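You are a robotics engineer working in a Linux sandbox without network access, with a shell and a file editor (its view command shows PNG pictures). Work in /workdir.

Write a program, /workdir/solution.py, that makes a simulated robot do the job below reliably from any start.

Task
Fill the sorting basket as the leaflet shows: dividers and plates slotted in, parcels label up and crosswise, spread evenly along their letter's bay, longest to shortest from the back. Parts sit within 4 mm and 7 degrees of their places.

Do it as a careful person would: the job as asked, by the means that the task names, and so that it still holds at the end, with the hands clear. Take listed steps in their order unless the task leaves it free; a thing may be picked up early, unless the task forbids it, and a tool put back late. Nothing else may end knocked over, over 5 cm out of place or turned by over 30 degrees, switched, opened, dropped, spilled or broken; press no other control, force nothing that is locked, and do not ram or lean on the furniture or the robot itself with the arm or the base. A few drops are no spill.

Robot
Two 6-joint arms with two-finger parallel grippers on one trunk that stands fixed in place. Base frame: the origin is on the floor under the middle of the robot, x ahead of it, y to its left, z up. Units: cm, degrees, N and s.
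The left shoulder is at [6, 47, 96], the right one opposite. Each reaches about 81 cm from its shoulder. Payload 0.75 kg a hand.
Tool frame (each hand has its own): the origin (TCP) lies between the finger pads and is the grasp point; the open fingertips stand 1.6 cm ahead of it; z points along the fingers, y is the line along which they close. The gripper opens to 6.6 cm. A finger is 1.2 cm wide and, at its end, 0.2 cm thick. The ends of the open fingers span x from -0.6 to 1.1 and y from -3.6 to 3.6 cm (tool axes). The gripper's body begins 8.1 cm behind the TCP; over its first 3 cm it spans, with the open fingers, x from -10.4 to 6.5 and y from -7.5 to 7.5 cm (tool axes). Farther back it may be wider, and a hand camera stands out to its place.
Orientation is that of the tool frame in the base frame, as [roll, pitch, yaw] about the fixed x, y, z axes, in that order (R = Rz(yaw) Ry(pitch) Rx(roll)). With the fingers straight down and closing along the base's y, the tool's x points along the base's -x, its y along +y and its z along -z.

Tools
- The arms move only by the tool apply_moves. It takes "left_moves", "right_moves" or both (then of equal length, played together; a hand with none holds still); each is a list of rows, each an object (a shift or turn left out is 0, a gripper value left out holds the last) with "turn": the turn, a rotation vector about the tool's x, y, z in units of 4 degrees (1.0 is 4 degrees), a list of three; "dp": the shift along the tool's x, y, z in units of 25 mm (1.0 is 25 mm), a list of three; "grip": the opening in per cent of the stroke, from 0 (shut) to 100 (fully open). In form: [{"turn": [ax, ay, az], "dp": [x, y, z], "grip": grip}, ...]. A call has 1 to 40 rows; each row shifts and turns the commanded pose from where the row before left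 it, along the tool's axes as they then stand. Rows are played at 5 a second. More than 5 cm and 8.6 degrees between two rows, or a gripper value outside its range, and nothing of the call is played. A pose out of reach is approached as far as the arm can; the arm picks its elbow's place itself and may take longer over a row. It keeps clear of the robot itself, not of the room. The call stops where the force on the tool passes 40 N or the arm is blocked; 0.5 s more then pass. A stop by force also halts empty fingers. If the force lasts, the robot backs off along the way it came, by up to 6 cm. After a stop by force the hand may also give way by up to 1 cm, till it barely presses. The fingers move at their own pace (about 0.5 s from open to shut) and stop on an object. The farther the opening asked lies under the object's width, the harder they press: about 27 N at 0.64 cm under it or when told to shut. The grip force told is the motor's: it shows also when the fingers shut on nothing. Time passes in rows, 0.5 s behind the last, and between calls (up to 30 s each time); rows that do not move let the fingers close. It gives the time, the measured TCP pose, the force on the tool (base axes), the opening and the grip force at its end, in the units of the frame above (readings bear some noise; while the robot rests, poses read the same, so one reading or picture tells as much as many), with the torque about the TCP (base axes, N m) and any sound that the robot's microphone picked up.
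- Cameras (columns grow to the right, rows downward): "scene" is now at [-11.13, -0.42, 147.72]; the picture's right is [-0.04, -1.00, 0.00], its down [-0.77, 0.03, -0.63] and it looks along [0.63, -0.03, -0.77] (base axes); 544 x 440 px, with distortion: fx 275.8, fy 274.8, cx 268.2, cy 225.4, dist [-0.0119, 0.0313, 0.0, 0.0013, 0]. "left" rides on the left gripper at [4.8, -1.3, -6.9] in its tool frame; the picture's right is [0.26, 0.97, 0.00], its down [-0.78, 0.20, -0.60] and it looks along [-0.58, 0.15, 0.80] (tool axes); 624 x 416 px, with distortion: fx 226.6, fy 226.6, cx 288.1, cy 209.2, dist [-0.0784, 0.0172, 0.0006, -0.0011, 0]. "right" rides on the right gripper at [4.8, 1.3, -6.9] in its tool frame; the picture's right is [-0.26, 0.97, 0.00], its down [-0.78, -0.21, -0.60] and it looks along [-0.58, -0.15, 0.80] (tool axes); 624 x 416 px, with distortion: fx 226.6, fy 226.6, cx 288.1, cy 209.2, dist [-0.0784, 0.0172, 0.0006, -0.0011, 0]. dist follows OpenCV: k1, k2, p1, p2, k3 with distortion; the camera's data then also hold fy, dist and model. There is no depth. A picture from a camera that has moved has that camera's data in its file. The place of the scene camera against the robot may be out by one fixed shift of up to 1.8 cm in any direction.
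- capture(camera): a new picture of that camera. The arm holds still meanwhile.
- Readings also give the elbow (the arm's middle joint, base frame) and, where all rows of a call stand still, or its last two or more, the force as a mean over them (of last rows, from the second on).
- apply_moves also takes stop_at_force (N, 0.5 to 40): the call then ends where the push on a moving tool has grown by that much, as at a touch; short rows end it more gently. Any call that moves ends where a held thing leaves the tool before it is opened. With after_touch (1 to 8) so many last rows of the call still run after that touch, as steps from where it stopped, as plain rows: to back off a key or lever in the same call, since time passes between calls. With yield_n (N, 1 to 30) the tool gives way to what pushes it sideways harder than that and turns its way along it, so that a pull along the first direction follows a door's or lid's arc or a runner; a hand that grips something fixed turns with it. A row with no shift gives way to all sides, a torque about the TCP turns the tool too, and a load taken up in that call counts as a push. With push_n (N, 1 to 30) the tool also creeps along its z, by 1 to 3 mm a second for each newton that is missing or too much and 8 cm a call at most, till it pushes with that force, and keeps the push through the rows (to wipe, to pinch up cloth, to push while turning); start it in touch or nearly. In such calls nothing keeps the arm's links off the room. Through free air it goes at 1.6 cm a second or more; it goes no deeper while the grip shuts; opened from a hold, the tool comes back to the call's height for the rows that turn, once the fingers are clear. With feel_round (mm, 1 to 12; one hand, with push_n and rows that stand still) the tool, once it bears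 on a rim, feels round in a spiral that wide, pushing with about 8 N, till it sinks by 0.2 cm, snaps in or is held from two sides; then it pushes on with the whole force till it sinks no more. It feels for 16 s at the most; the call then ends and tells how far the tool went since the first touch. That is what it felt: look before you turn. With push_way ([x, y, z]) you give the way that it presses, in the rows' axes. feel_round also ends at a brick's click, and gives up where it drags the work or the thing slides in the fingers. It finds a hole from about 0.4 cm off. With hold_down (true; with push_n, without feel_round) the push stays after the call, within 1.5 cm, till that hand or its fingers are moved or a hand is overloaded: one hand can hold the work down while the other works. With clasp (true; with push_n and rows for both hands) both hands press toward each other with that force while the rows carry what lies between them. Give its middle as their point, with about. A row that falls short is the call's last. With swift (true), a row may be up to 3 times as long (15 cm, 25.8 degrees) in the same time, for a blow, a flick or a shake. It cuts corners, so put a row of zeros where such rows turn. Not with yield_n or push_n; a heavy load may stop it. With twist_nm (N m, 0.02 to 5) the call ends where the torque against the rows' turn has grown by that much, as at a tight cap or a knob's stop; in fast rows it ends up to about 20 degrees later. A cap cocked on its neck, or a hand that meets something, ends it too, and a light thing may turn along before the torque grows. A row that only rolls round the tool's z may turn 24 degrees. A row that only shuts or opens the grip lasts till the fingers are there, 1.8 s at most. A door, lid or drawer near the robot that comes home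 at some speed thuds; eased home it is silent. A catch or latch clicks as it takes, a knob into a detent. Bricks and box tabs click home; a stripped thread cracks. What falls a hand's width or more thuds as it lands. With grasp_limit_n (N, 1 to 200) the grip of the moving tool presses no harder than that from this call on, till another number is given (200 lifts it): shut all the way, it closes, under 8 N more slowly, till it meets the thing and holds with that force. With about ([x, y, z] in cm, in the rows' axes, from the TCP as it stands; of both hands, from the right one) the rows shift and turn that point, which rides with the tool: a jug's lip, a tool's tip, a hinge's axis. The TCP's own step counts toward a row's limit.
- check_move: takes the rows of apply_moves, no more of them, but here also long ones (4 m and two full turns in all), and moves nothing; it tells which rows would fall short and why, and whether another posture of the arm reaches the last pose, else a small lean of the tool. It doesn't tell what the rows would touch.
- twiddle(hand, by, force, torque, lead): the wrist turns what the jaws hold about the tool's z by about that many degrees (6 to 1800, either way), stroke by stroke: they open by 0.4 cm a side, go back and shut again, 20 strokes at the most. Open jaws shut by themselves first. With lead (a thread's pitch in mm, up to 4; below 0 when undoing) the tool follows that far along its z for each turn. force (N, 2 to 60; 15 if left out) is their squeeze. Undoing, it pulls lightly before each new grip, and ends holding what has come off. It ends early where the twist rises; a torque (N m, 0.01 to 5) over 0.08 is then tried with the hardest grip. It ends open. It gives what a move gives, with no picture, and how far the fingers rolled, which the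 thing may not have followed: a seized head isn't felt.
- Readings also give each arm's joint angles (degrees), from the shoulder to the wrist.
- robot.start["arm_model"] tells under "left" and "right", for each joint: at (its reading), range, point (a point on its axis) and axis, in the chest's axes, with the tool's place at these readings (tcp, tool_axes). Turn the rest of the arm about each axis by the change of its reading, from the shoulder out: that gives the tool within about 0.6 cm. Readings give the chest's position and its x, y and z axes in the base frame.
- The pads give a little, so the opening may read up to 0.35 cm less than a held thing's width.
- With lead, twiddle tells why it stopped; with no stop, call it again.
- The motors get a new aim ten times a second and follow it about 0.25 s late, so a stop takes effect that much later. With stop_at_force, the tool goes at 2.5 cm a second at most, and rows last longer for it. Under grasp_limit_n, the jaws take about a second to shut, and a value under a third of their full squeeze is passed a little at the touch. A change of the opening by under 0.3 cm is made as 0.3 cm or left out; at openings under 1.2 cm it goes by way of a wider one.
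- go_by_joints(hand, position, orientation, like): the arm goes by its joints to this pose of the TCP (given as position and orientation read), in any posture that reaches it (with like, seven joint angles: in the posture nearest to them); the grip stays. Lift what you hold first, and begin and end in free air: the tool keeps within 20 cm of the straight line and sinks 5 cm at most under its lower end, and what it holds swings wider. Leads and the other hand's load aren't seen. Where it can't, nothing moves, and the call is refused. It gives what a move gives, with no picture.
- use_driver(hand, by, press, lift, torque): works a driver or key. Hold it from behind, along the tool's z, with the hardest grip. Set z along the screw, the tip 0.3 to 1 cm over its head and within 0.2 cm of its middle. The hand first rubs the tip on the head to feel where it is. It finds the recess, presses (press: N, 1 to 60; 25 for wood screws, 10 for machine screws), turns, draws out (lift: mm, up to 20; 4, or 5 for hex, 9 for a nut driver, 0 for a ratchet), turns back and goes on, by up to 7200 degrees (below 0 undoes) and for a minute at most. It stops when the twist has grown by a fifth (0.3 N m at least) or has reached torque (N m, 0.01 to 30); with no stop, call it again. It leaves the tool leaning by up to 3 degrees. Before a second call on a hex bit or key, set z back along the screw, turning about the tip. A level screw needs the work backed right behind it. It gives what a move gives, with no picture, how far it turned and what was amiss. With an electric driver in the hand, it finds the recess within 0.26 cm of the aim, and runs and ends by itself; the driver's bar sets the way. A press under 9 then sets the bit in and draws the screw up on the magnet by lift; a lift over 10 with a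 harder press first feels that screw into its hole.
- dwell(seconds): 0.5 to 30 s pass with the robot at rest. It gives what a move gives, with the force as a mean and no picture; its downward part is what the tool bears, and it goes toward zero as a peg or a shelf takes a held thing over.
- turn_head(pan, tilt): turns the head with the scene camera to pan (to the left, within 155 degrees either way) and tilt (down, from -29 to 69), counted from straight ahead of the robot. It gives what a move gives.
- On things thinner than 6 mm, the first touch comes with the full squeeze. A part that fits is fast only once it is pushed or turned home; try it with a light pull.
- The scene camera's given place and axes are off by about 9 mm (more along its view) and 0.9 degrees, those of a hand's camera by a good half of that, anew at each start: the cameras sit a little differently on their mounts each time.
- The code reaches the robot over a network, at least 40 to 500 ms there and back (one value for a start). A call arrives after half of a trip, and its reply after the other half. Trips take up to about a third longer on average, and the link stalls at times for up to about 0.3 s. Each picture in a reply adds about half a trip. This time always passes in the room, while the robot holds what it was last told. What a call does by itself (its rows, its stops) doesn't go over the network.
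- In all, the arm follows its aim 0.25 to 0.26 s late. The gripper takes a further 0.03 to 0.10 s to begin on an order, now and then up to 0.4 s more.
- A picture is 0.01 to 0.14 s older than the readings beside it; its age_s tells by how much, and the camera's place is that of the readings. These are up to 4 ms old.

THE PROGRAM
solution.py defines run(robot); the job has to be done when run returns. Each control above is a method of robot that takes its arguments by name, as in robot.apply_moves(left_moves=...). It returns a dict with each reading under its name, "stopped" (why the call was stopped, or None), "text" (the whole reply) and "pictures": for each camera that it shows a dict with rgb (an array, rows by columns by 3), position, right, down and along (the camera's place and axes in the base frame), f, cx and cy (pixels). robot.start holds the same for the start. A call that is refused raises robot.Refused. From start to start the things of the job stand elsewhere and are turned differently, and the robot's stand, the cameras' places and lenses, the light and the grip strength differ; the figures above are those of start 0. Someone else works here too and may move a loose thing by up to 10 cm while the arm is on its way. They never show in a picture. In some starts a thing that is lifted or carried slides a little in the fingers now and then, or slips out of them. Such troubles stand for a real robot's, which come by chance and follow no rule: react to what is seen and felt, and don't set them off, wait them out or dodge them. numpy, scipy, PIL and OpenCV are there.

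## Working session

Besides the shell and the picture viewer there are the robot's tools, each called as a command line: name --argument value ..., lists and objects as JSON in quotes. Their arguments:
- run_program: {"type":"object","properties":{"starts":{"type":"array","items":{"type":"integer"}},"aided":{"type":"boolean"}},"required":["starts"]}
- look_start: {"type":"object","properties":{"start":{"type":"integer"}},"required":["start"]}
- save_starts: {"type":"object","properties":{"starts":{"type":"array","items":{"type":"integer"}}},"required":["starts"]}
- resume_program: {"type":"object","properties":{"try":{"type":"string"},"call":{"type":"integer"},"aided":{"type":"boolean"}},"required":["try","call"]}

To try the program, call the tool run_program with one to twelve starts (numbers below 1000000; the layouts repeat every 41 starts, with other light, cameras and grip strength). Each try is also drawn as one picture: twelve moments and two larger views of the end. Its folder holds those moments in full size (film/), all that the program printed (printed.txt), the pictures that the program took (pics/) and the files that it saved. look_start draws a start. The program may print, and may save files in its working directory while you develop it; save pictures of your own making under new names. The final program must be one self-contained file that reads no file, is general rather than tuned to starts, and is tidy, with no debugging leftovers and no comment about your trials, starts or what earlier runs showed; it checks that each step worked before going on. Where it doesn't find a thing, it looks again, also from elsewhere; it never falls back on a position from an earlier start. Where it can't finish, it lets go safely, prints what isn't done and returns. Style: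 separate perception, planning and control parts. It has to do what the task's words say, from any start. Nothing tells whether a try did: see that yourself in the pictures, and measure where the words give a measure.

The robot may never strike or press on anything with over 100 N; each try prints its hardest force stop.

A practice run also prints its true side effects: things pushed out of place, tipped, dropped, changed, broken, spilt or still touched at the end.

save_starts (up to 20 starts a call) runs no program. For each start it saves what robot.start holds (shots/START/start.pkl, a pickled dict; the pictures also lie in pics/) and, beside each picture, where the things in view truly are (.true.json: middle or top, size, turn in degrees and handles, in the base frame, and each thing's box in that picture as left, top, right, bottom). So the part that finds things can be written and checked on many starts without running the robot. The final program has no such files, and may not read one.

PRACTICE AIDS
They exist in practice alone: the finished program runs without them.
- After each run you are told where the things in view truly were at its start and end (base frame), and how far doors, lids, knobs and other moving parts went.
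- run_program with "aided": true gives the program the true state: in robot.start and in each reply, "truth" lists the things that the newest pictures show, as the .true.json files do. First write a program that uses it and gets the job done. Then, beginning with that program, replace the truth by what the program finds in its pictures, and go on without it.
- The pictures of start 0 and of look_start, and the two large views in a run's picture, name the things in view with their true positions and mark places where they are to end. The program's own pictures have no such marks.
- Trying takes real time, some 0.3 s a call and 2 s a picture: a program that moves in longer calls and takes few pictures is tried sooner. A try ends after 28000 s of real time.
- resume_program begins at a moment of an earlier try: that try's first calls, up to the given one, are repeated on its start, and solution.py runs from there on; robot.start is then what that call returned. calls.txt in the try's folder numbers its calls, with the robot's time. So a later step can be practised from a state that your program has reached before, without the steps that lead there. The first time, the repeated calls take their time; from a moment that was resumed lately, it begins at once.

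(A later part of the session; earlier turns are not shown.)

```bash
cd /workdir && cat src/63_eyes.py src/64_handling.py
```

```text
# ======================================================================================================================
# Control: where to look
# ======================================================================================================================

class Eyes:
    """Takes the cameras to what has to be seen, and enters what they show in the world."""

    SURVEY = {"left": ((-11, 29), (-11, 41), (1, 41), (1, 29), (13, 29), (13, 41)),
              "right": ((-11, -28), (-8, -38), (8, -38), (2, -27), (12, -27))}  # on the board

    def __init__(self, rig):
        self.rig = rig
        self.tints = {}
        self.scene_error = np.eye(4)
        self.just_found = set()

    @property
    def world(self):
        return self.rig.world

    def picture(self, hand):
        view = View(self.rig.robot.capture(camera=hand)["pictures"][hand], hand, self.rig.arms[hand].opening)
        view.board_tint = self.tints.get(hand)
        return self.rig.calibration.correct(view)

    def overview(self):
        return View(self.rig.robot.capture(camera="scene")["pictures"]["scene"])

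    def look_at(self, point, hands=HANDS, earlier=(), lowest=0.0):
        """A near and steep picture of a point, from another side than the earlier ones, or None."""
        choices = []
        for hand in hands:
            options = self.rig.viewpoints(hand, point, (22, 26, 31), lowest)
            costs = 0.2 * options.distance + 0.002 * options.tilt ** 2
            for view in earlier:
                costs = costs + 8 * ramp(options.sight @ unit(point - view.pose[:3, 3]), 0.85, 1.0)
            choices.append((costs.min(initial=np.inf) + 3 * self.rig.parked(hand), hand, options, costs))
        for _, hand, options, costs in sorted(choices, key=lambda choice: choice[0]):
            if self.rig.go_to_view(hand, options, costs):
                return self.picture(hand)
        return None

    # The basket

    def find_basket(self):
        """Finds the basket, and learns from its floor where the hands and their cameras truly are."""
        rig, rough = self.rig, spot_basket(View(self.rig.robot.start["pictures"]["scene"]))
        for pan, tilt in ((0, 50), (15, 45), (-15, 45), (0, 60)):
            if rough is None:
                rig.robot.turn_head(pan=pan, tilt=tilt)
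                rough = spot_basket(self.overview())
        if rough is None:
            raise Trouble("the basket is not to be seen")
        rig.world = World(rough)
        rig.park(*HANDS)
        for hand in HANDS:
            rig.open(hand)
        if self.study_floor(7, doubt=5.0, lowest=BASKET_FLOOR + 18) < 4:
            raise Trouble("a hand's camera does not make out the basket's floor")
        for hand in 2 * HANDS:
            basket = rig.calibration.add_fingers(hand)
            if basket is not None:
                self.world.basket = basket
        self.world.home = self.world.basket
        self.scene_error = self.world.basket @ inverse(rough)

    def study_floor(self, count, doubt, lowest=0.0):
        """Refines the calibration by looks at the basket's floor. Tells how many were good for the worse hand."""
        self.rig.calibration.new_basket_place(self.world.basket)
        return min([self._study_floor(hand, count, doubt, lowest) for hand in sorted(HANDS, key=self.rig.parked)])

    def _study_floor(self, hand, count, doubt, lowest):
        calibration, good = self.rig.calibration, 0
        tried = [sighting.view.joints for sighting, _ in calibration.sightings if sighting.view.hand == hand]
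        spots = itertools.cycle(((0, 0), (3, 5), (3, -5), (-2, 4), (-2, -4)))
        for spot in itertools.islice(spots, 2 * count + 2):
            options = self.rig.viewpoints(hand, (self.world.basket @ shift(*spot))[:3, 3], (22, 26, 30, 35), lowest)
            novelty = np.min([np.linalg.norm((options.joints - joints) * [2, 1.5, 1, 1, 1, 0.5], axis=1)
                              for joints in tried] + [np.full(len(options.joints), 90.0)], axis=0)
            if not self.rig.go_to_view(hand, options, 0.3 * options.distance + 0.002 * options.tilt ** 2 - 0.1 * novelty):
                continue
            view = self.picture(hand)
            tried.append(view.joints)
            sighting = sight_floor(view, self.world.basket, doubt if good < 3 else 1.5)
            basket = calibration.add(sighting) if sighting and sighting.certain else None
            if basket is not None:
                self.world.move_basket(basket)
                good += 1
                if good == count:
                    break
        return good

    def track_basket(self, view):
        """Corrects the basket's pose from a view. Tells whether the view showed it."""
        basket = sight_basket(view, self.world)
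        if basket is not None:
            self.world.move_basket(basket)
        return basket is not None

    def relocate_basket(self):
        """Finds the basket anew, first from afar and then from near by."""
        self.rig.park(*HANDS)
        rough, views = spot_basket(self.overview()), []
        if rough is not None and not alike(self.scene_error @ rough, self.world.basket, 2.0, 6.0):
            self.world.move_basket(self.scene_error @ rough)
        for spot in ((0, 0), (-6, 0), (-3, 11), (-3, -11)):
            view = self.look_at((self.world.basket @ shift(*spot))[:3, 3], earlier=views)
            if view and self.track_basket(view):
                return
            views += [view] if view else []
        raise Trouble("the basket's floor is not to be seen")

    # Parts at rest

    def missing(self):
        held = [held.part for held in self.rig.held.values() if held]
        return [part for part in PARTS if part not in self.world.poses and part not in held]

    def survey(self):
        """Finds the parts on the board on both sides of the basket."""
        world, zones = self.world, []
        for hand in sorted(HANDS, key=self.rig.parked):
            points = apply(world.board, [(x, y, 3.0) for x, y in self.SURVEY[hand]])
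            views = list(filter(None, (self.look_at(point, [hand], lowest=BOARD_TOP + 15) for point in points)))
            if not views:
                raise Trouble(f"the {hand} hand's camera does not get to see the board")
            self.tints[hand] = board_tint(views, world)
            for view in views:
                view.board_tint = self.tints[hand]
            zones.append(Zone(views, (world.board @ shift(0, 34 * SIDE[hand]))[:3, 3], 26.0))
        find_parts(zones, PARTS, world)
        world.add_stands()
        world.sort_dividers()

    def search(self, part, near):
        """Looks for a part round a point, and then all over the table. Tells whether it is found."""
        world = self.world
        spots = apply(world.board, np.column_stack(grid((-12, 2, 16, 28), range(-49, 50, 14), (0,))))
        spots = spots[world.on_table(spots)]
        for spot in [near, *spots[np.argsort(np.linalg.norm((spots - near)[:, :2], axis=1))]]:
            spot, views = np.r_[spot[:2], world.ground(spot) + 3.0], []
            while len(views) < 2 + (spot[0] == near[0]) and (view := self.look_at(spot, earlier=views)):
                views.append(view)
            if views:
                find_parts([Zone(views, spot, 12.0)], self.missing(), world)
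            if part in world.poses:
                self.just_found.add(part)
                return True
        return False

    def confirm(self, part, hand):
        """Corrects the pose of the part under a hand. Forgets the part if it is not there."""
        view = self.picture(hand)
        if self.world.in_basket(self.world.poses[part]):
            self.track_basket(view)
        pose = refit_resting(view, part, self.world)
        if pose is not None:
            self.world.poses[part] = pose
        elif part not in self.just_found:
            self.world.forget(part)
        self.just_found.discard(part)

    def measure(self, part, view):
        """Measures where a part lies, in a view or in better ones. Forgets it if it is gone. Gives the last view."""
        world, views = self.world, []
        while view and len(views) < 3:
            pose = None
            if not world.in_basket(world.poses[part]) or self.track_basket(view) or len(views) == 2:
                pose = refit_resting(view, part, world)
            if pose is not None:
                world.settle(part, pose)
                return view
            views.append(view)
            view = self.look_at(world.poses[part][:3, 3], earlier=views[1:]) if len(views) < 3 else None
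        world.forget(part)
        return views[-1]

    # Parts in the hand

    def check_grip(self, hand, looker=None):
        """Corrects what is known of how a hand holds its part. Gives the picture."""
        held, tool, view = self.rig.held[hand], self.rig.arms[hand].tool, self.picture(looker or hand)
        pose = refit_held(view, held.part, tool @ inverse(held.grip), tool)
        if pose is not None:
            held.grip = inverse(pose) @ tool
        return view


# ======================================================================================================================
# Control: taking, passing, placing and inserting parts
# ======================================================================================================================

SQUEEZE = {"parcel": 15.0, "plate": 200.0, "divider": 200.0}
SLOT_DEPTH = {"parcel": 0.0, "plate": POCKET_TOP - POCKET_FLOOR, "divider": RIB_TOP}
AS_PLANNED = (0.4, 5.0)  # how far things may lie from where a plan has them


def centred(grip):
    """The grip after the fingers have squared the part up and pushed it to their middle."""
    axis = np.argmax(abs(grip[:3, 1]))
    closing = np.eye(3)[axis] * np.sign(grip[axis, 1])
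    rotation = Rotation.from_rotvec(np.cross(grip[:3, 1], closing)).as_matrix() @ grip[:3, :3]
    return make_pose(rotation, apply(grip, [PAD])[0] * (closing == 0) - rotation @ PAD)


class Handler:
    """Carries out the steps of a plan. A step ends early where a look shows that the plan no longer holds."""

    def __init__(self, rig, eyes):
        self.rig, self.eyes, self.world = rig, eyes, rig.world

    def _spans(self, hand, width):
        return max(width - 0.45, 0.1) < self.rig.arms[hand].opening < width + 0.25

    def _check_hold(self, hand):
        held = self.rig.held[hand]
        if not self._spans(hand, held.width):
            raise Trouble(f"the {held.part.name} has slipped out of the fingers")

    def _shut_on(self, hand, held):
        self.rig.arms[hand].grip(0, SQUEEZE[held.part.kind])
        self.rig.held[hand] = held if self._spans(hand, held.width) else None
        return self.rig.held[hand] is not None

    def _withdraw(self, reach):
        arm = self.rig.arms[reach.hand]
        self.rig.held[reach.hand] = None
        arm.grip(reach.opening)
        arm.through(way_up(arm.tool, reach.lift)[1:])

    def pick(self, part, reach):
        rig, world, hand, arm = self.rig, self.world, reach.hand, self.rig.arms[reach.hand]
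        rig.open(hand)
        rig.go(hand, way_up(reach.tool, reach.lift)[-1])
        self.eyes.confirm(part, hand)
        if part not in world.poses or not alike(world.poses[part], reach.pose, *AS_PLANNED):
            return
        pose = world.poses[part]
        way = way_up(pose @ inverse(reach.pose) @ reach.tool, reach.lift)
        rig.open(hand, reach.opening)
        arm.through(way[-2:2:-1], 2.5)
        arm.settle(way[3], (0.25, 0.25, 0.4, 2, 2, 2), tries=3)
        arm.through(way[2::-1], 1.5)
        arm.settle(way[0], (0.2, 0.2, 0.15, 1.5, 1.5, 1.0), tries=3)
        world.forget(part)
        if not self._shut_on(hand, Held(part, centred(reach.grip @ inverse(way[0]) @ arm.tool), reach.width, pose)):
            self._withdraw(reach)
            raise Trouble(f"the fingers missed the {part.name}")
        arm.through(way_up(arm.tool, reach.lift, part)[1:], 1.5)

    def put(self, reach):
        """Sets the held part down or slots it in, and measures where it has come to rest."""
        rig, world, hand, arm = self.rig, self.world, reach.hand, self.rig.arms[reach.hand]
        held, basket, inside = rig.held[hand], world.basket, world.in_basket(reach.pose)
        part = held.part

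        def look():
            self._check_hold(hand)
            view = self.eyes.check_grip(hand)
            if inside:
                self.eyes.track_basket(view)
            moved = world.basket @ inverse(basket) if inside else np.eye(4)
            return moved @ reach.pose, moved @ reach.tool @ inverse(reach.grip) @ held.grip

        rig.go(hand, way_up(reach.tool, reach.lift, part)[-1])
        pose, tool = look()
        if not alike(tool, reach.tool, *AS_PLANNED):
            return
        way, above = way_up(tool, reach.lift, part), shift(z=SLOT_DEPTH[part.kind] + 0.8) @ tool
        arm.through([*way[way[:, 2, 3] > above[2, 3] + 1][-2::-1], above])
        middle = inverse(held.grip)[:3, 3]
        arm.settle(above, (0.2, 0.2, 0.3, 2, 2, 2), middle, tries=3)
        pose, tool = look()
        if part.kind == "parcel":
            arm.line(shift(z=0.12) @ tool, 1.0)
            arm.settle(shift(z=0.12) @ tool, (0.1, 0.1, 0.12, 2, 2, 1.5), middle)
        else:
            self._insert(hand, pose)
        world.poses[part] = pose
        self._withdraw(reach)
        rig.open(hand)
        self.eyes.measure(part, self.eyes.picture(hand))

    def _insert(self, hand, seat):
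        """Dips the held part at the likeliest places of its slot until it goes in, and presses it home."""
        arm, held = self.rig.arms[hand], self.rig.held[hand]
        search, depth = SlotSearch(held.part, seat), SLOT_DEPTH[held.part.kind]
        to_foot = inverse(held.grip) @ shift(z=-held.part.size[2] / 2)
        for _ in range(14):
            tool = search.best_guess() @ seat @ held.grip
            arm.line(shift(z=depth + 0.5) @ tool, 1.0, free=False)
            arm.settle(shift(z=depth + 0.5) @ tool, (0.08, 0.08, 0.2, 0.8, 0.8, 0.3), to_foot[:3, 3], tries=5)
            arm.line(shift(z=depth - 1.15) @ tool, 0.7, free=False)
            if (arm.tool - tool)[2, 3] < depth - 0.6:
                arm.line(shift(z=-0.3) @ tool, 0.8, free=False)
                if (arm.tool - tool)[2, 3] < 0.4:
                    return arm.relax()
            search.failed_at(arm.tool @ to_foot)
        raise Trouble(f"the {held.part.name} does not go in")

    def hand_over(self, giver, step):
        rig, taker, held = self.rig, step.hand, self.rig.held[giver]
        arm, planned = rig.arms[taker], held.grip
        rig.go(giver, step.pose @ held.grip)
        rig.open(taker)
        rig.route(taker, solve_joints(taker, step.pose @ step.grip @ shift(z=-HANDOVER_BACK)))
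        self._check_hold(giver)
        self.eyes.check_grip(giver)
        self.eyes.check_grip(giver, looker=taker)
        if not alike(held.grip, planned, *AS_PLANNED):
            return
        pose, leaver = rig.arms[giver].tool @ inverse(held.grip), taker
        tool = pose @ step.grip
        rig.open(taker, min(step.width + 2 * HANDOVER_GAP, FULL_OPENING))
        try:
            arm.line(tool @ shift(z=-3.0), 2.0)
            arm.settle(tool @ shift(z=-3.0), (0.2, 0.2, 0.2, 2, 2, 2), tries=3)
            arm.line(tool, 1.2)
            arm.settle(tool, (0.15, 0.15, 0.15, 2, 2, 2), tries=3)
            if not self._shut_on(taker, Held(held.part, centred(inverse(pose) @ arm.tool), step.width, held.origin)):
                raise Trouble(f"the {taker} hand missed the {held.part.name}")
            leaver = giver
        finally:
            rig.held[leaver] = None
            rig.arms[leaver].grip((held if leaver == giver else step).width + 2 * HANDOVER_GAP)
            rig.arms[leaver].line(rig.arms[leaver].tool @ shift(z=-HANDOVER_BACK), 2.0)

    def slide_basket(self, goal, tolerance):
        """Pinches the basket's front rim and slides it until it is within a length and an angle of the goal."""
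        rig, world = self.rig, self.world
        hand, grip = rim_grip(world.basket, goal)
        arm, before = rig.arms[hand], world.basket
        rig.open(hand, 4.5)
        rig.go(hand, world.basket @ grip @ shift(z=-6))
        self.eyes.track_basket(self.eyes.picture(hand))
        if not alike(world.basket, before, 1.0, 4.0):
            raise Trouble("the basket has moved")
        arm.line(world.basket @ grip)
        arm.settle(world.basket @ grip, (0.15, 0.15, 0.15, 2, 2, 1))
        try:
            arm.grip(0)
            if abs(arm.opening - RIM_WIDTH) > 0.6:
                raise Trouble("the fingers missed the basket's rim")
            for _ in range(5):
                grip = inverse(world.basket) @ arm.tool
                arm.line(goal @ grip, speed=1.0, free=False)
                arm.settle(goal @ grip, (0.12, 0.12, 0.3, 2, 2, 0.4), tries=4)
                world.move_basket(levelled(arm.tool @ inverse(grip), BASKET_FLOOR))
                if not self.eyes.track_basket(self.eyes.picture(hand)) or alike(world.basket, goal, *tolerance):
                    break
        finally:
            arm.grip(4.5)
            arm.line(arm.tool @ shift(z=-6))
        rig.open(hand)

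    def back_off(self):
        """After trouble: notes a part that is no longer held, and lifts the hands clear of what is round them."""
        rig = self.rig
        for hand, arm in rig.arms.items():
            held = rig.held[hand]
            if held:
                arm.grip(0, SQUEEZE[held.part.kind])
                if not self._spans(hand, held.width):
                    self.world.last_seen[held.part] = (arm.tool @ inverse(held.grip))[:3, 3]
                    rig.held[hand] = held = None
            if Obstacles(self.world).clearance(apply(arm.tool, rig.points(hand))) < 2.2 or arm.tool[2, 3] < 84:
                arm.through(way_up(arm.tool, 10.0, held and held.part)[1:], 1.5)
            if not held:
                rig.open(hand)

    def lay_down(self, hand):
        """Lowers the held part to whatever is under it, and lets go."""
        arm, held = self.rig.arms[hand], self.rig.held[hand]
        points = apply(arm.tool, self.rig.points(hand))
        room = (points[:, 2] - Relief(self.world).at(points)).min()
        with contextlib.suppress(Trouble):
            arm.line(shift(z=-room) @ arm.tool, 1.0, free=False, stop_at_force=12)
        self.world.last_seen[held.part] = arm.tool[:3, 3]
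        self._withdraw(Reach(hand, None, held.grip, held.width, arm.tool, held.width + 1.5, 10.0))
```

```bash
cd /workdir && cat src/70_job.py dev/hooks.py dev/harness.py dev/aid.py dev/mk.sh dev/show.sh dev/puts.py dev/lib.py dev/ed.py
```

```text
# ======================================================================================================================
# The job
# ======================================================================================================================

class NoWay(Exception):
    """A part is not to be found, or cannot be brought to its place."""


class Job:
    """Does the leaflet's steps in their order, and tries again where something goes wrong."""

    WELL_PLACED, PLACED = (0.26, 4.0), (0.35, 6.0)
    MOST_STEPS = 24  # for one part

    def __init__(self, robot):
        self.mishaps = (Trouble, robot.Refused, ValueError, cv2.error)
        self.rig = Rig(robot)
        self.eyes = Eyes(self.rig)
        self.world = self.handler = None
        self.placings = collections.Counter()

    def attempt(self, action, *arguments):
        """Runs an action, and gets the hands clear if it fails. Tells whether it ran to its end."""
        try:
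            action(*arguments)
            return True
        except self.mishaps as mishap:
            print(f"trouble: {mishap}")
        if self.handler:
            with contextlib.suppress(*self.mishaps):
                self.handler.back_off()
                self.eyes.relocate_basket()
        return False

    def prepare(self):
        if not self.handler:
            self.eyes.find_basket()
            self.world, self.handler = self.rig.world, Handler(self.rig, self.eyes)
        self.eyes.survey()
        for part in PARTS:
            if part not in self.world.poses:
                self.eyes.search(part, self.last_seen(part))

    def last_seen(self, part):
        """Where to begin looking for a part. One that has not been seen yet may be hidden behind the basket."""
        return self.world.last_seen.get(part, (self.world.board @ shift(BOARD_HALF[0]))[:3, 3])

    def bring_basket_near(self):
        """Slides the basket to where the hands reach all of it."""
        places = working_places(self.world)
        if places and not alike(self.world.basket, places[0], 2.5, 6.0):
            self.handler.slide_basket(places[0], (1.0, 3.0))
            self.eyes.study_floor(2, doubt=2.0)

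    def return_basket(self):
        if not alike(self.world.basket, self.world.home, 0.3, 1.0):
            self.handler.slide_basket(self.world.home, (0.12, 0.3))

    def is_done(self, part):
        return self.world.in_place(part, *(self.WELL_PLACED if self.placings[part] < 3 else self.PLACED))

    def step(self, part):
        """Takes the next step toward a part's place."""
        world, hand = self.world, self.rig.holder()
        if hand:
            return self.carry_on(hand)
        if part not in world.poses and not self.eyes.search(part, self.last_seen(part)):
            raise NoWay(f"the {part.name} is not to be found")
        if self.is_done(part):
            return
        reach, cost = Planner(world, part, world.target(part)).from_rest(world.poses[part])
        if cost > 30:
            cost_there, place = best_working_place(world, part)
            if cost_there < cost - 5 and not alike(place, world.basket, 1.0, 3.0):
                return self.handler.slide_basket(place, (0.4, 1.5))
        if not reach:
            raise NoWay(f"no way to bring the {part.name} to its place")
        self.handler.pick(part, reach)

    def carry_on(self, hand):
        held = self.rig.held[hand]
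        planner = Planner(self.world, held.part, self.world.target(held.part))
        step = planner.from_hand(hand, held.grip, held.width) or planner.set_down(hand, held.grip, held.width, held.origin)
        if isinstance(step, Handover):
            return self.handler.hand_over(hand, step)
        self.handler.put(step)
        self.placings[held.part] += not self.rig.held[hand] and alike(step.pose, planner.target, 0.1, 1.0)

    def set_down(self, hand):
        held = self.rig.held[hand]
        planner = Planner(self.world, held.part, self.world.target(held.part))
        self.handler.put(planner.set_down(hand, held.grip, held.width, held.origin))

    def let_go(self):
        for way in (self.set_down, self.set_down, self.set_down, self.handler.lay_down):
            if self.rig.holder():
                self.attempt(way, self.rig.holder())

    def bring(self, part):
        try:
            for _ in range(self.MOST_STEPS):
                if not self.is_done(part):
                    self.attempt(self.step, part)
        except NoWay as reason:
            print(reason)
        self.let_go()

    def review(self):
        """Measures all that lies in the basket once more."""
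        view = self.eyes.look_at(self.world.basket[:3, 3])
        for part in PARTS:
            if view and self.world.in_place(part, 1.0, 10.0):
                view = self.eyes.measure(part, view)

    def undone(self):
        return [part for part in PARTS if not (self.world and self.world.in_place(part, *self.PLACED))]

    def run(self):
        if any(self.attempt(self.prepare) for _ in range(3)):
            for _ in range(3):
                for step in (DIVIDERS, PLATES, PARCELS):
                    if todo := [part for part in self.undone() if part in step]:
                        self.attempt(self.bring_basket_near)
                    for part in todo:
                        self.bring(part)
                self.attempt(self.review)
                if not self.undone():
                    break
            any(self.attempt(self.return_basket) for _ in range(3))
        if self.world:
            self.attempt(self.rig.park, *HANDS)
        undone = ", ".join(part.name for part in self.undone())
        print(f"Not in place: {undone}." if undone else "The basket is filled as the leaflet shows.")


def run(robot):
    Job(robot).run()

# ---- dev: logging hooks
_run=run
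def hook(cls,name,before=None,after=None):
    f=getattr(cls,name)
    def g(self,*a,**k):
        if before: before(self,*a,**k)
        r=f(self,*a,**k)
        if after: after(self,r,*a,**k)
        return r
    setattr(cls,name,g)
def run(robot):
    S=Spy(robot);J=Job(S);S.rig=rig=J.rig;S.G=None;S.eyes=J.eyes
    def tag(t): S.tag=t
    def stamp(): return 't=%.0f real %.0f call %d v%d'%(S.t,time.time()-T0,S.calls,S.n)
    def rel(p): w=rig.world;return to_vector(inverse(w.target(p))@w.poses[p])[[0,1,2,5]] if p in w.poses else None
    def terr(p,pose):
        if S.G is None or not S.truth: return ''
        return truth_error(S,p,pose)
    def found(s,r):
        if 'sorting basket' in S.truth: S.G=gauge(rig.world.home,S.b0)
        LOG('home',rig.world.home[:2,3],yaw_of(rig.world.home),stamp())
    if 'sorting basket' in S.truth: S.b0=S.truth['sorting basket']['centre'][:2]
    hook(Eyes,'find_basket',lambda s:tag('cal'),found)
    def surveyed(s,r):
        w=rig.world;LOG('survey',stamp(),'missing',[p.name for p in s.missing()])
        if S.G is not None:
            for p,q in w.poses.items():
                t=truth_for(S,p,q)
                if t and np.linalg.norm((S.G@true_pose(t)-q)[:3,3])>.35: LOG('   ',p.name,truth_error(S,p,q,False))
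    hook(Eyes,'survey',lambda s:tag('survey'),surveyed)
    hook(Eyes,'search',lambda s,p,n:(tag('search '+p.name),LOG('  SEARCH',p.name,n,stamp())),lambda s,r,p,n:LOG('  SEARCHED',r and to_vector(rig.world.poses[p]),r and terr(p,rig.world.poses[p]),stamp()))
    def c0(s,p,h): tag('confirm '+p.name);S.old=rig.world.poses[p]
    hook(Eyes,'confirm',c0,lambda s,r,p,h:LOG('  v%d confirm'%(S.n-1),*(('moved %.2f %.0f'%difference(S.old,rig.world.poses[p]),terr(p,rig.world.poses[p])) if p in rig.world.poses else ('GONE',))))
    def g0(s,h,looker=None): tag(('offer ' if looker else 'grip ')+rig.held[h].part.name);S.old=rig.held[h].grip
    hook(Eyes,'check_grip',g0,lambda s,r,h,looker=None:LOG('  v%d %s'%(S.n-1,'offer' if looker else 'grip'),'unseen' if S.old is rig.held[h].grip else 'moved %.2f %.0f'%difference(inverse(S.old),inverse(rig.held[h].grip)),terr(rig.held[h].part,rig.arms[h].tool@inverse(rig.held[h].grip))))
    def m0(s,p,v): tag('result '+p.name);S.n0=S.n
    hook(Eyes,'measure',m0,lambda s,r,p,v:LOG('  v%d RESULT'%(S.n-1),p.name,'+%d'%(S.n-S.n0),rel(p),terr(p,rig.world.poses[p]) if p in rig.world.poses else ''))
    def t0(s,v): S.oldb=rig.world.basket
    def t1(s,r,v):
        d=to_vector(inverse(S.oldb)@rig.world.basket)[[0,1,5]]
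        if not r or abs(d[:2]).max()>.15 or S.tag=='slide': LOG('    basket',d if r else 'unseen', rig.world.basket[:2,3]-rig.world.home[:2,3],'%.2f'%yaw_of(inverse(rig.world.home)@rig.world.basket))
    hook(Eyes,'track_basket',t0,t1)
    hook(Eyes,'relocate_basket',lambda s:(tag('relocate'),LOG('  RELOCATE',stamp())))
    hook(Handler,'pick',lambda s,p,r:LOG(' pick',describe(r)))
    hook(Handler,'put',lambda s,r:LOG(' put',describe(r)))
    hook(Handler,'hand_over',lambda s,g,r:LOG(' pass',describe(r)))
    hook(Handler,'_shut_on',None,lambda s,r,h,held:r or LOG('  MISS',held.width,rig.arms[h].opening))
    hook(Handler,'slide_basket',lambda s,g,t:(tag('slide'),LOG('slide to',g[:2,3]-rig.world.home[:2,3],stamp())))
    hook(SlotSearch,'failed_at',lambda s,f:LOG('  peck failed',to_vector(inverse(s.seat)@f)))
    def ins(s,r,h,seat): LOG('  seated',to_vector(inverse(seat)@rig.arms[h].tool@inverse(rig.held[h].grip)))
    hook(Handler,'_insert',None,ins)
    hook(Job,'bring',lambda s,p:LOG(p.name,stamp()))
    hook(Job,'review',lambda s:LOG('review',stamp()))
    def bo(s): LOG('  TROUBLE',stamp(),traceback.format_exc()[-400:] if 'Trouble' not in traceback.format_exc()[-300:] else '')
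    hook(Handler,'back_off',bo)
    def attempt(self,action,*a,_f=Job.attempt):
        def wrapped(*a):
            try: action(*a)
            except Exception as e:
                LOG('  EXC',repr(e)[:300] if isinstance(e,Trouble) else traceback.format_exc()[-900:]);raise
        return _f(self,wrapped,*a)
    Job.attempt=attempt
    try: experiment(J,S)
    except Exception: LOG(traceback.format_exc()[-2500:])
    LOG('end',stamp());tag('end');J.eyes.overview()

# ---- dev harness
import pickle, time, traceback
np.set_printoptions(precision=2,suppress=True,linewidth=220)
T0=time.time()
def LOG(*a):
    with open('log.txt','a') as f: print(*a,file=f)
DOWN=np.diag([-1.,1,-1,1])
class Spy:
    """records every picture with the truth"""
    def __init__(s,robot): s.r=robot;s.start=robot.start;s.n=0;s.truth={};s.note('',robot.start);s.calls=0;s.tag='';s.rig=None;s.t=0
    def note(s,cam,r):
        for t in r.get('truth',[]):
            k=t['name']
            if 'divider' in k:
                old=[q for q in s.truth if 'divider' in q]
                k=min(old,key=lambda q:np.linalg.norm(np.subtract(s.truth[q]['centre'],t['centre']))) if len(old)==2 else 'divider%d'%len(old)
            s.truth[k]=t
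    def __getattr__(s,k):
        f=getattr(s.r,k)
        if k=='Refused': return f
        def g(**a):
            s.calls+=1;r=f(**a);s.t=r.get('time_s',s.t)
            if r.get('stopped'): LOG('  STOP',s.calls,r['stopped'])
            if k=='capture':
                cam=a['camera'];s.note(cam,r);s.last=r;rig=s.rig;d=dict(pic=r['pictures'][cam],cam=cam,truth=r.get('truth'),tag=s.tag,call=s.calls)
                if rig is not None and rig.world is not None:
                    w=rig.world
                    d.update(opening={h:rig.arms[h].opening for h in HANDS},tools={h:rig.arms[h].tool for h in HANDS},errors={h:m.errors for h,m in rig.calibration.models.items()},told_mount={h:m.told_mount for h,m in rig.calibration.models.items()},basket=w.basket,home=w.home,
                        poses={p.name:q for p,q in w.poses.items()},stands=list(w.stands),tints=dict(s.eyes.tints),held={h:v and (v.part.name,v.grip,v.width) for h,v in rig.held.items()})
                pickle.dump(d,open('v%03d.pkl'%s.n,'wb'));s.n+=1
            return r
        return g

# ---- dev: truth helpers
BY_NAME={p.name:p for p in PARTS};BY_NAME.update({'blue letter plate':PLATES[0],'green letter plate':PLATES[1],'yellow letter plate':PLATES[2]})
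def true_pose(t):
    if 'divider' in t['name']: return flat_pose(*t['centre'],wrap(t['yaw']+90,180))
    return flat_pose(*t['centre'],t['yaw'])@turn('x',180 if t.get('tilt',0)>135 else 0)
def true_world(things,b=None):
    things=list(things)
    for t in things:
        if t['name']=='sorting basket': b=t['centre'][:2]
    w=World(flat_pose(*b,BASKET_FLOOR,0))
    D=sorted([t for t in things if 'divider' in t['name']],key=lambda t:-t['centre'][1])
    for p,t in list(zip(DIVIDERS,D))+[(BY_NAME[t['name']],t) for t in things if t['name'] in BY_NAME]:
        w.poses[p]=true_pose(t)
        if p.kind!='parcel': w.stands.append(stand_of(p,w.poses[p]))
    return w
def gauge(home,b): return home@inverse(flat_pose(b[0],b[1],BASKET_FLOOR,0))
def guarded(f):
    def run(robot):
        try: f(robot)
        except Exception: LOG(traceback.format_exc()[-1500:])
    return run
def seed_world(S,w):
    T=S.truth;b=T['sorting basket']['centre'][:2];S.G=gauge(w.home,b);tw=true_world(T.values(),b)
    w.poses={p:S.G@q for p,q in tw.poses.items()};w.stands=[(S.G@q,h) for q,h in tw.stands]
def truth_for(S,part,near):
    c=[t for t in S.truth.values() if (BY_NAME.get(t['name']) is part) or (part.kind=='divider' and 'divider' in t['name'])]
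    if not c: return None
    return min(c,key=lambda t:np.linalg.norm(apply(S.G,[t['centre']])[0]-near[:3,3]))
def truth_error(S,part,pose,fresh=True):
    t=truth_for(S,part,pose)
    if t is None or (fresh and not any(t is x for x in S.last.get('truth',[]))): return 'unseen'
    p=S.G@true_pose(t)
    return 'truth-est %s yaw %.0f tilt %s (est tilt %.0f)'%((p-pose)[:3,3],wrap(yaw_of(p)-yaw_of(pose)),t.get('tilt'),np.degrees(np.arccos(np.clip(pose[2,2],-1,1))))
class TrueEyes:
    def __init__(s,rig,S): s.rig,s.S=rig,S
    def floor(s,v):
        w=s.rig.world;f=sight_floor(v,w.basket,1.5)
        if f is None: return 'no floor'
        B=v.pose@inverse(f.camera);mid=shift(*f.middle);e=to_vector(inverse(w.basket@mid)@B@mid)
        if f.holes>80 and abs(e[:2]).max()<.4: w.move_basket(w.basket@mid@flat_pose(e[0],e[1],0,e[5])@inverse(mid))
        return 'floor %d lead %.0f %s'%(f.holes,f.lead,e)
    def confirm(s,part,hand):
        s.S.tag='confirm '+part.name;v=s.rig.picture(hand);w=s.rig.world
        p=s.S.G@true_pose(truth_for(s.S,part,w.poses[part]))
        if abs(wrap(yaw_of(p)-yaw_of(w.poses[part])))>150: p=p@turn('z',180)
        w.poses[part]=p;return p
    def check_grip(s,hand):
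        h=s.rig.held[hand];s.S.tag='grip '+h.part.name;v=s.rig.picture(hand)
        LOG('  v%d grip'%(s.S.n-1),truth_error(s.S,h.part,v.tool@inverse(h.grip)),s.floor(v))
    def check_offer(s,giver):
        h=s.rig.held[giver];s.S.tag='offer '+h.part.name;v=s.rig.picture(other(giver))
        LOG('  v%d offer'%(s.S.n-1),truth_error(s.S,h.part,s.rig.arms[giver].tool@inverse(h.grip)))
    def result(s,part,hand):
        s.S.tag='result '+part.name;s.rig.open(hand);v=s.rig.picture(hand);f=s.floor(v);w=s.rig.world
        LOG('  v%d RESULT'%(s.S.n-1),truth_error(s.S,part,w.poses[part]),f)
def describe(st):
    if isinstance(st,Handover): return 'handover to %s at %s'%(st.hand,st.pose[:3,3])
    G=st.pose@st.grip
    return '%s axis %s pad %s lean %.0f tip %.0f at %s'%(st.hand,'xyz'[np.argmax(abs(st.grip[:3,1]))],apply(st.grip,[PAD])[0],np.degrees(np.arccos(np.clip(-G[2,2],-1,1))),difference(G,st.tool)[1],st.pose[:3,3])
#!/bin/bash
cd /workdir; cat src/*.py dev/harness.py dev/aid.py dev/hooks.py dev/$1.py > solution.py; python3 -m py_compile solution.py
#!/bin/bash
# usage: show.sh run_start from to
sed -e 's/(est tilt [0-9]*)//' -e 's/truth-est/te/' -e 's/  */ /g' -e 's/ parcel//' runs/$1/log.txt | grep -v '^$' | sed -n "$2,$3p" | cut -c1-150
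import sys,re,glob
rows=[]
for f in sum((sorted(glob.glob('/workdir/runs/%s/log.txt'%a)) for a in sys.argv[1:]),[]):
    put=grip=None
    for l in open(f):
        if l.startswith(' put'): put=l
        if ' grip ' in l: grip=l
        m=re.search(r'RESULT (\w+) parcel \+\d \[(.*?)\]',l)
        if m and put:
            e=[float(x) for x in m.group(2).split()]
            if abs(e[0])<2 and abs(e[1])<2:
                pad=re.search(r'pad \[(.*?)\] lean (\d+) tip (\d+)',put);g=re.search(r'truth-est \[(.*?)\]',grip);t=re.search(r'truth-est \[(.*?)\]',l)
                d=[round(float(a)-float(b),2) for a,b in zip(g.group(1).split(),t.group(1).split())] if g and t else None
                rows.append((m.group(1),int(pad.group(3)),put.split()[1][0],'padz',pad.group(1).split()[2],'landed x',e[1],'y',-e[0],'inhand',d,'unseen' in grip,f.split('/')[3][4:]))
            put=None
for r in sorted(rows): print(*r)
import glob,pickle,sys,time
sys.path.insert(0,'/workdir');sys.path.insert(0,'/workdir/dev')
exec(compile(''.join(open(f).read() for f in sorted(glob.glob('/workdir/src/*.py'))),'/workdir/tmp/all.py','exec'))
open('/workdir/tmp/all.py','w').write(''.join(open(f).read() for f in sorted(glob.glob('/workdir/src/*.py'))))
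np.set_printoptions(precision=2,suppress=True,linewidth=220)
from mont import mont
from truth import truth
def load(f): return pickle.load(open(f,'rb'))
exec(open('/workdir/dev/aid.py').read())
def views_of(d,tag=None):
    out=[]
    for f in sorted(glob.glob(d+'/v*.pkl')):
        r=load(f);r['n']=int(f[-7:-4])
        if tag is None or r['tag'].startswith(tag): out.append(r)
    return out
def cal_of(r):
    C=Calibration.__new__(Calibration);C.sightings=[];C.baskets=[];C.fingers={}
    C.models={h:ArmModel(h,r['told_mount'][h],e if e.ndim==2 else np.array([e[:6],0*e[:6],0*e[:6],e[6:]])) for h,e in r['errors'].items()}
    return C
def view_of(r,C=None):
    if r['cam']=='scene': return View(r['pic'])
    return (C or cal_of(r)).correct(View(r['pic'],r['cam'],r['opening'][r['cam']]))
def recal(d):
    """new-style calibration for an old run"""
    A=views_of(d);V=[r for r in A if r['tag']=='cal' and r['cam']!='scene'];last=A[len(V)+1];C=cal_of(last);C.new_basket_place(last['home'])
    for r in V:
        s=sight_floor(view_of(r,C),last['home'],1.5)
        if s and s.lead>4: C.sightings.append((s,0))
    B=C._fit()
    for h in 2*HANDS: B=C.add_fingers(h)
    return C,B
def crop_overlay(v,shapes,centre,half=70,z=4,gain=1.4,lines=()):
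    c=np.round(v.project(np.array([centre],float))[0]).astype(int)
    M=np.array([[z,0,(half-c[0])*z],[0,z,(half-c[1])*z]],float)
    im=cv2.warpAffine(v.rgb[...,::-1].copy(),M,(2*half*z,2*half*z),flags=cv2.INTER_CUBIC);im=(255*(im/255.)**(1/gain)).astype(np.uint8)
    for pts,col in shapes:
        p=v.project(outline_samples(v,pts,120)[0])@M[:,:2].T+M[:,2];cv2.polylines(im,[np.round(p).astype(np.int32)],True,col,1,cv2.LINE_AA)
    for pts,col in lines:
        for p in v.project(pts)@M[:,:2].T+M[:,2]: cv2.circle(im,tuple(np.round(p).astype(int)),1,col,-1)
    return im
PART={p.name:p for p in PARTS}
def held_of(r):
    for h in HANDS:
        if r['held'][h]: n,g,w=r['held'][h];return h,PART[n],r['tools'][h]@inverse(g)
def state(r):
    """view and world as they were at a saved picture"""
    v=view_of(r);w=World(r['home']);w.basket=r['basket'];w.poses={PART[n]:q for n,q in r['poses'].items()};w.stands=r['stands']
    if r['cam']!='scene': v.board_tint=r['tints'].get(r['cam'])
    return v,w
def rec(d,n): return load('/workdir/runs/%s/v%03d.pkl'%(d,n))
def overlay(v,w,gain=1.3,extra=()):
    im=(255*(v.rgb[...,::-1]/255.)**(1/gain)).astype(np.uint8).copy()
    for p,q in list(w.poses.items())+list(extra):
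        if (apply(inverse(v.pose),apply(q,shape_of(p)))[:,2]>1).all():
            cv2.polylines(im,[np.round(v.project(outline_samples(v,apply(q,shape_of(p)),120)[0])).astype(np.int32)],True,(0,255,255),1,cv2.LINE_AA)
    return im
def tile(ims,cols,out='/workdir/tmp/m.png',scale=1):
    h=max(i.shape[0] for i in ims);w=max(i.shape[1] for i in ims)
    ims=[np.pad(i,((0,h-i.shape[0]),(0,w-i.shape[1]),(0,0))) for i in ims]+[np.zeros((h,w,3),np.uint8)]*(-len(ims)%cols)
    cv2.imwrite(out,cv2.resize(np.vstack([np.hstack(ims[i:i+cols]) for i in range(0,len(ims),cols)]),None,fx=scale,fy=scale,interpolation=cv2.INTER_AREA))
def sub(p, old, new, count=1):
    s=open(p).read()
    assert s.count(old)>=1, (p, old)
    open(p,'w').write(s.replace(old,new) if count==0 else s.replace(old,new,count))
def between(p,a,b,new):
    s=open(p).read();i=s.index(a);j=s.index(b,i) if b else len(s)
    open(p,'w').write(s[:i]+new+s[j:])
```

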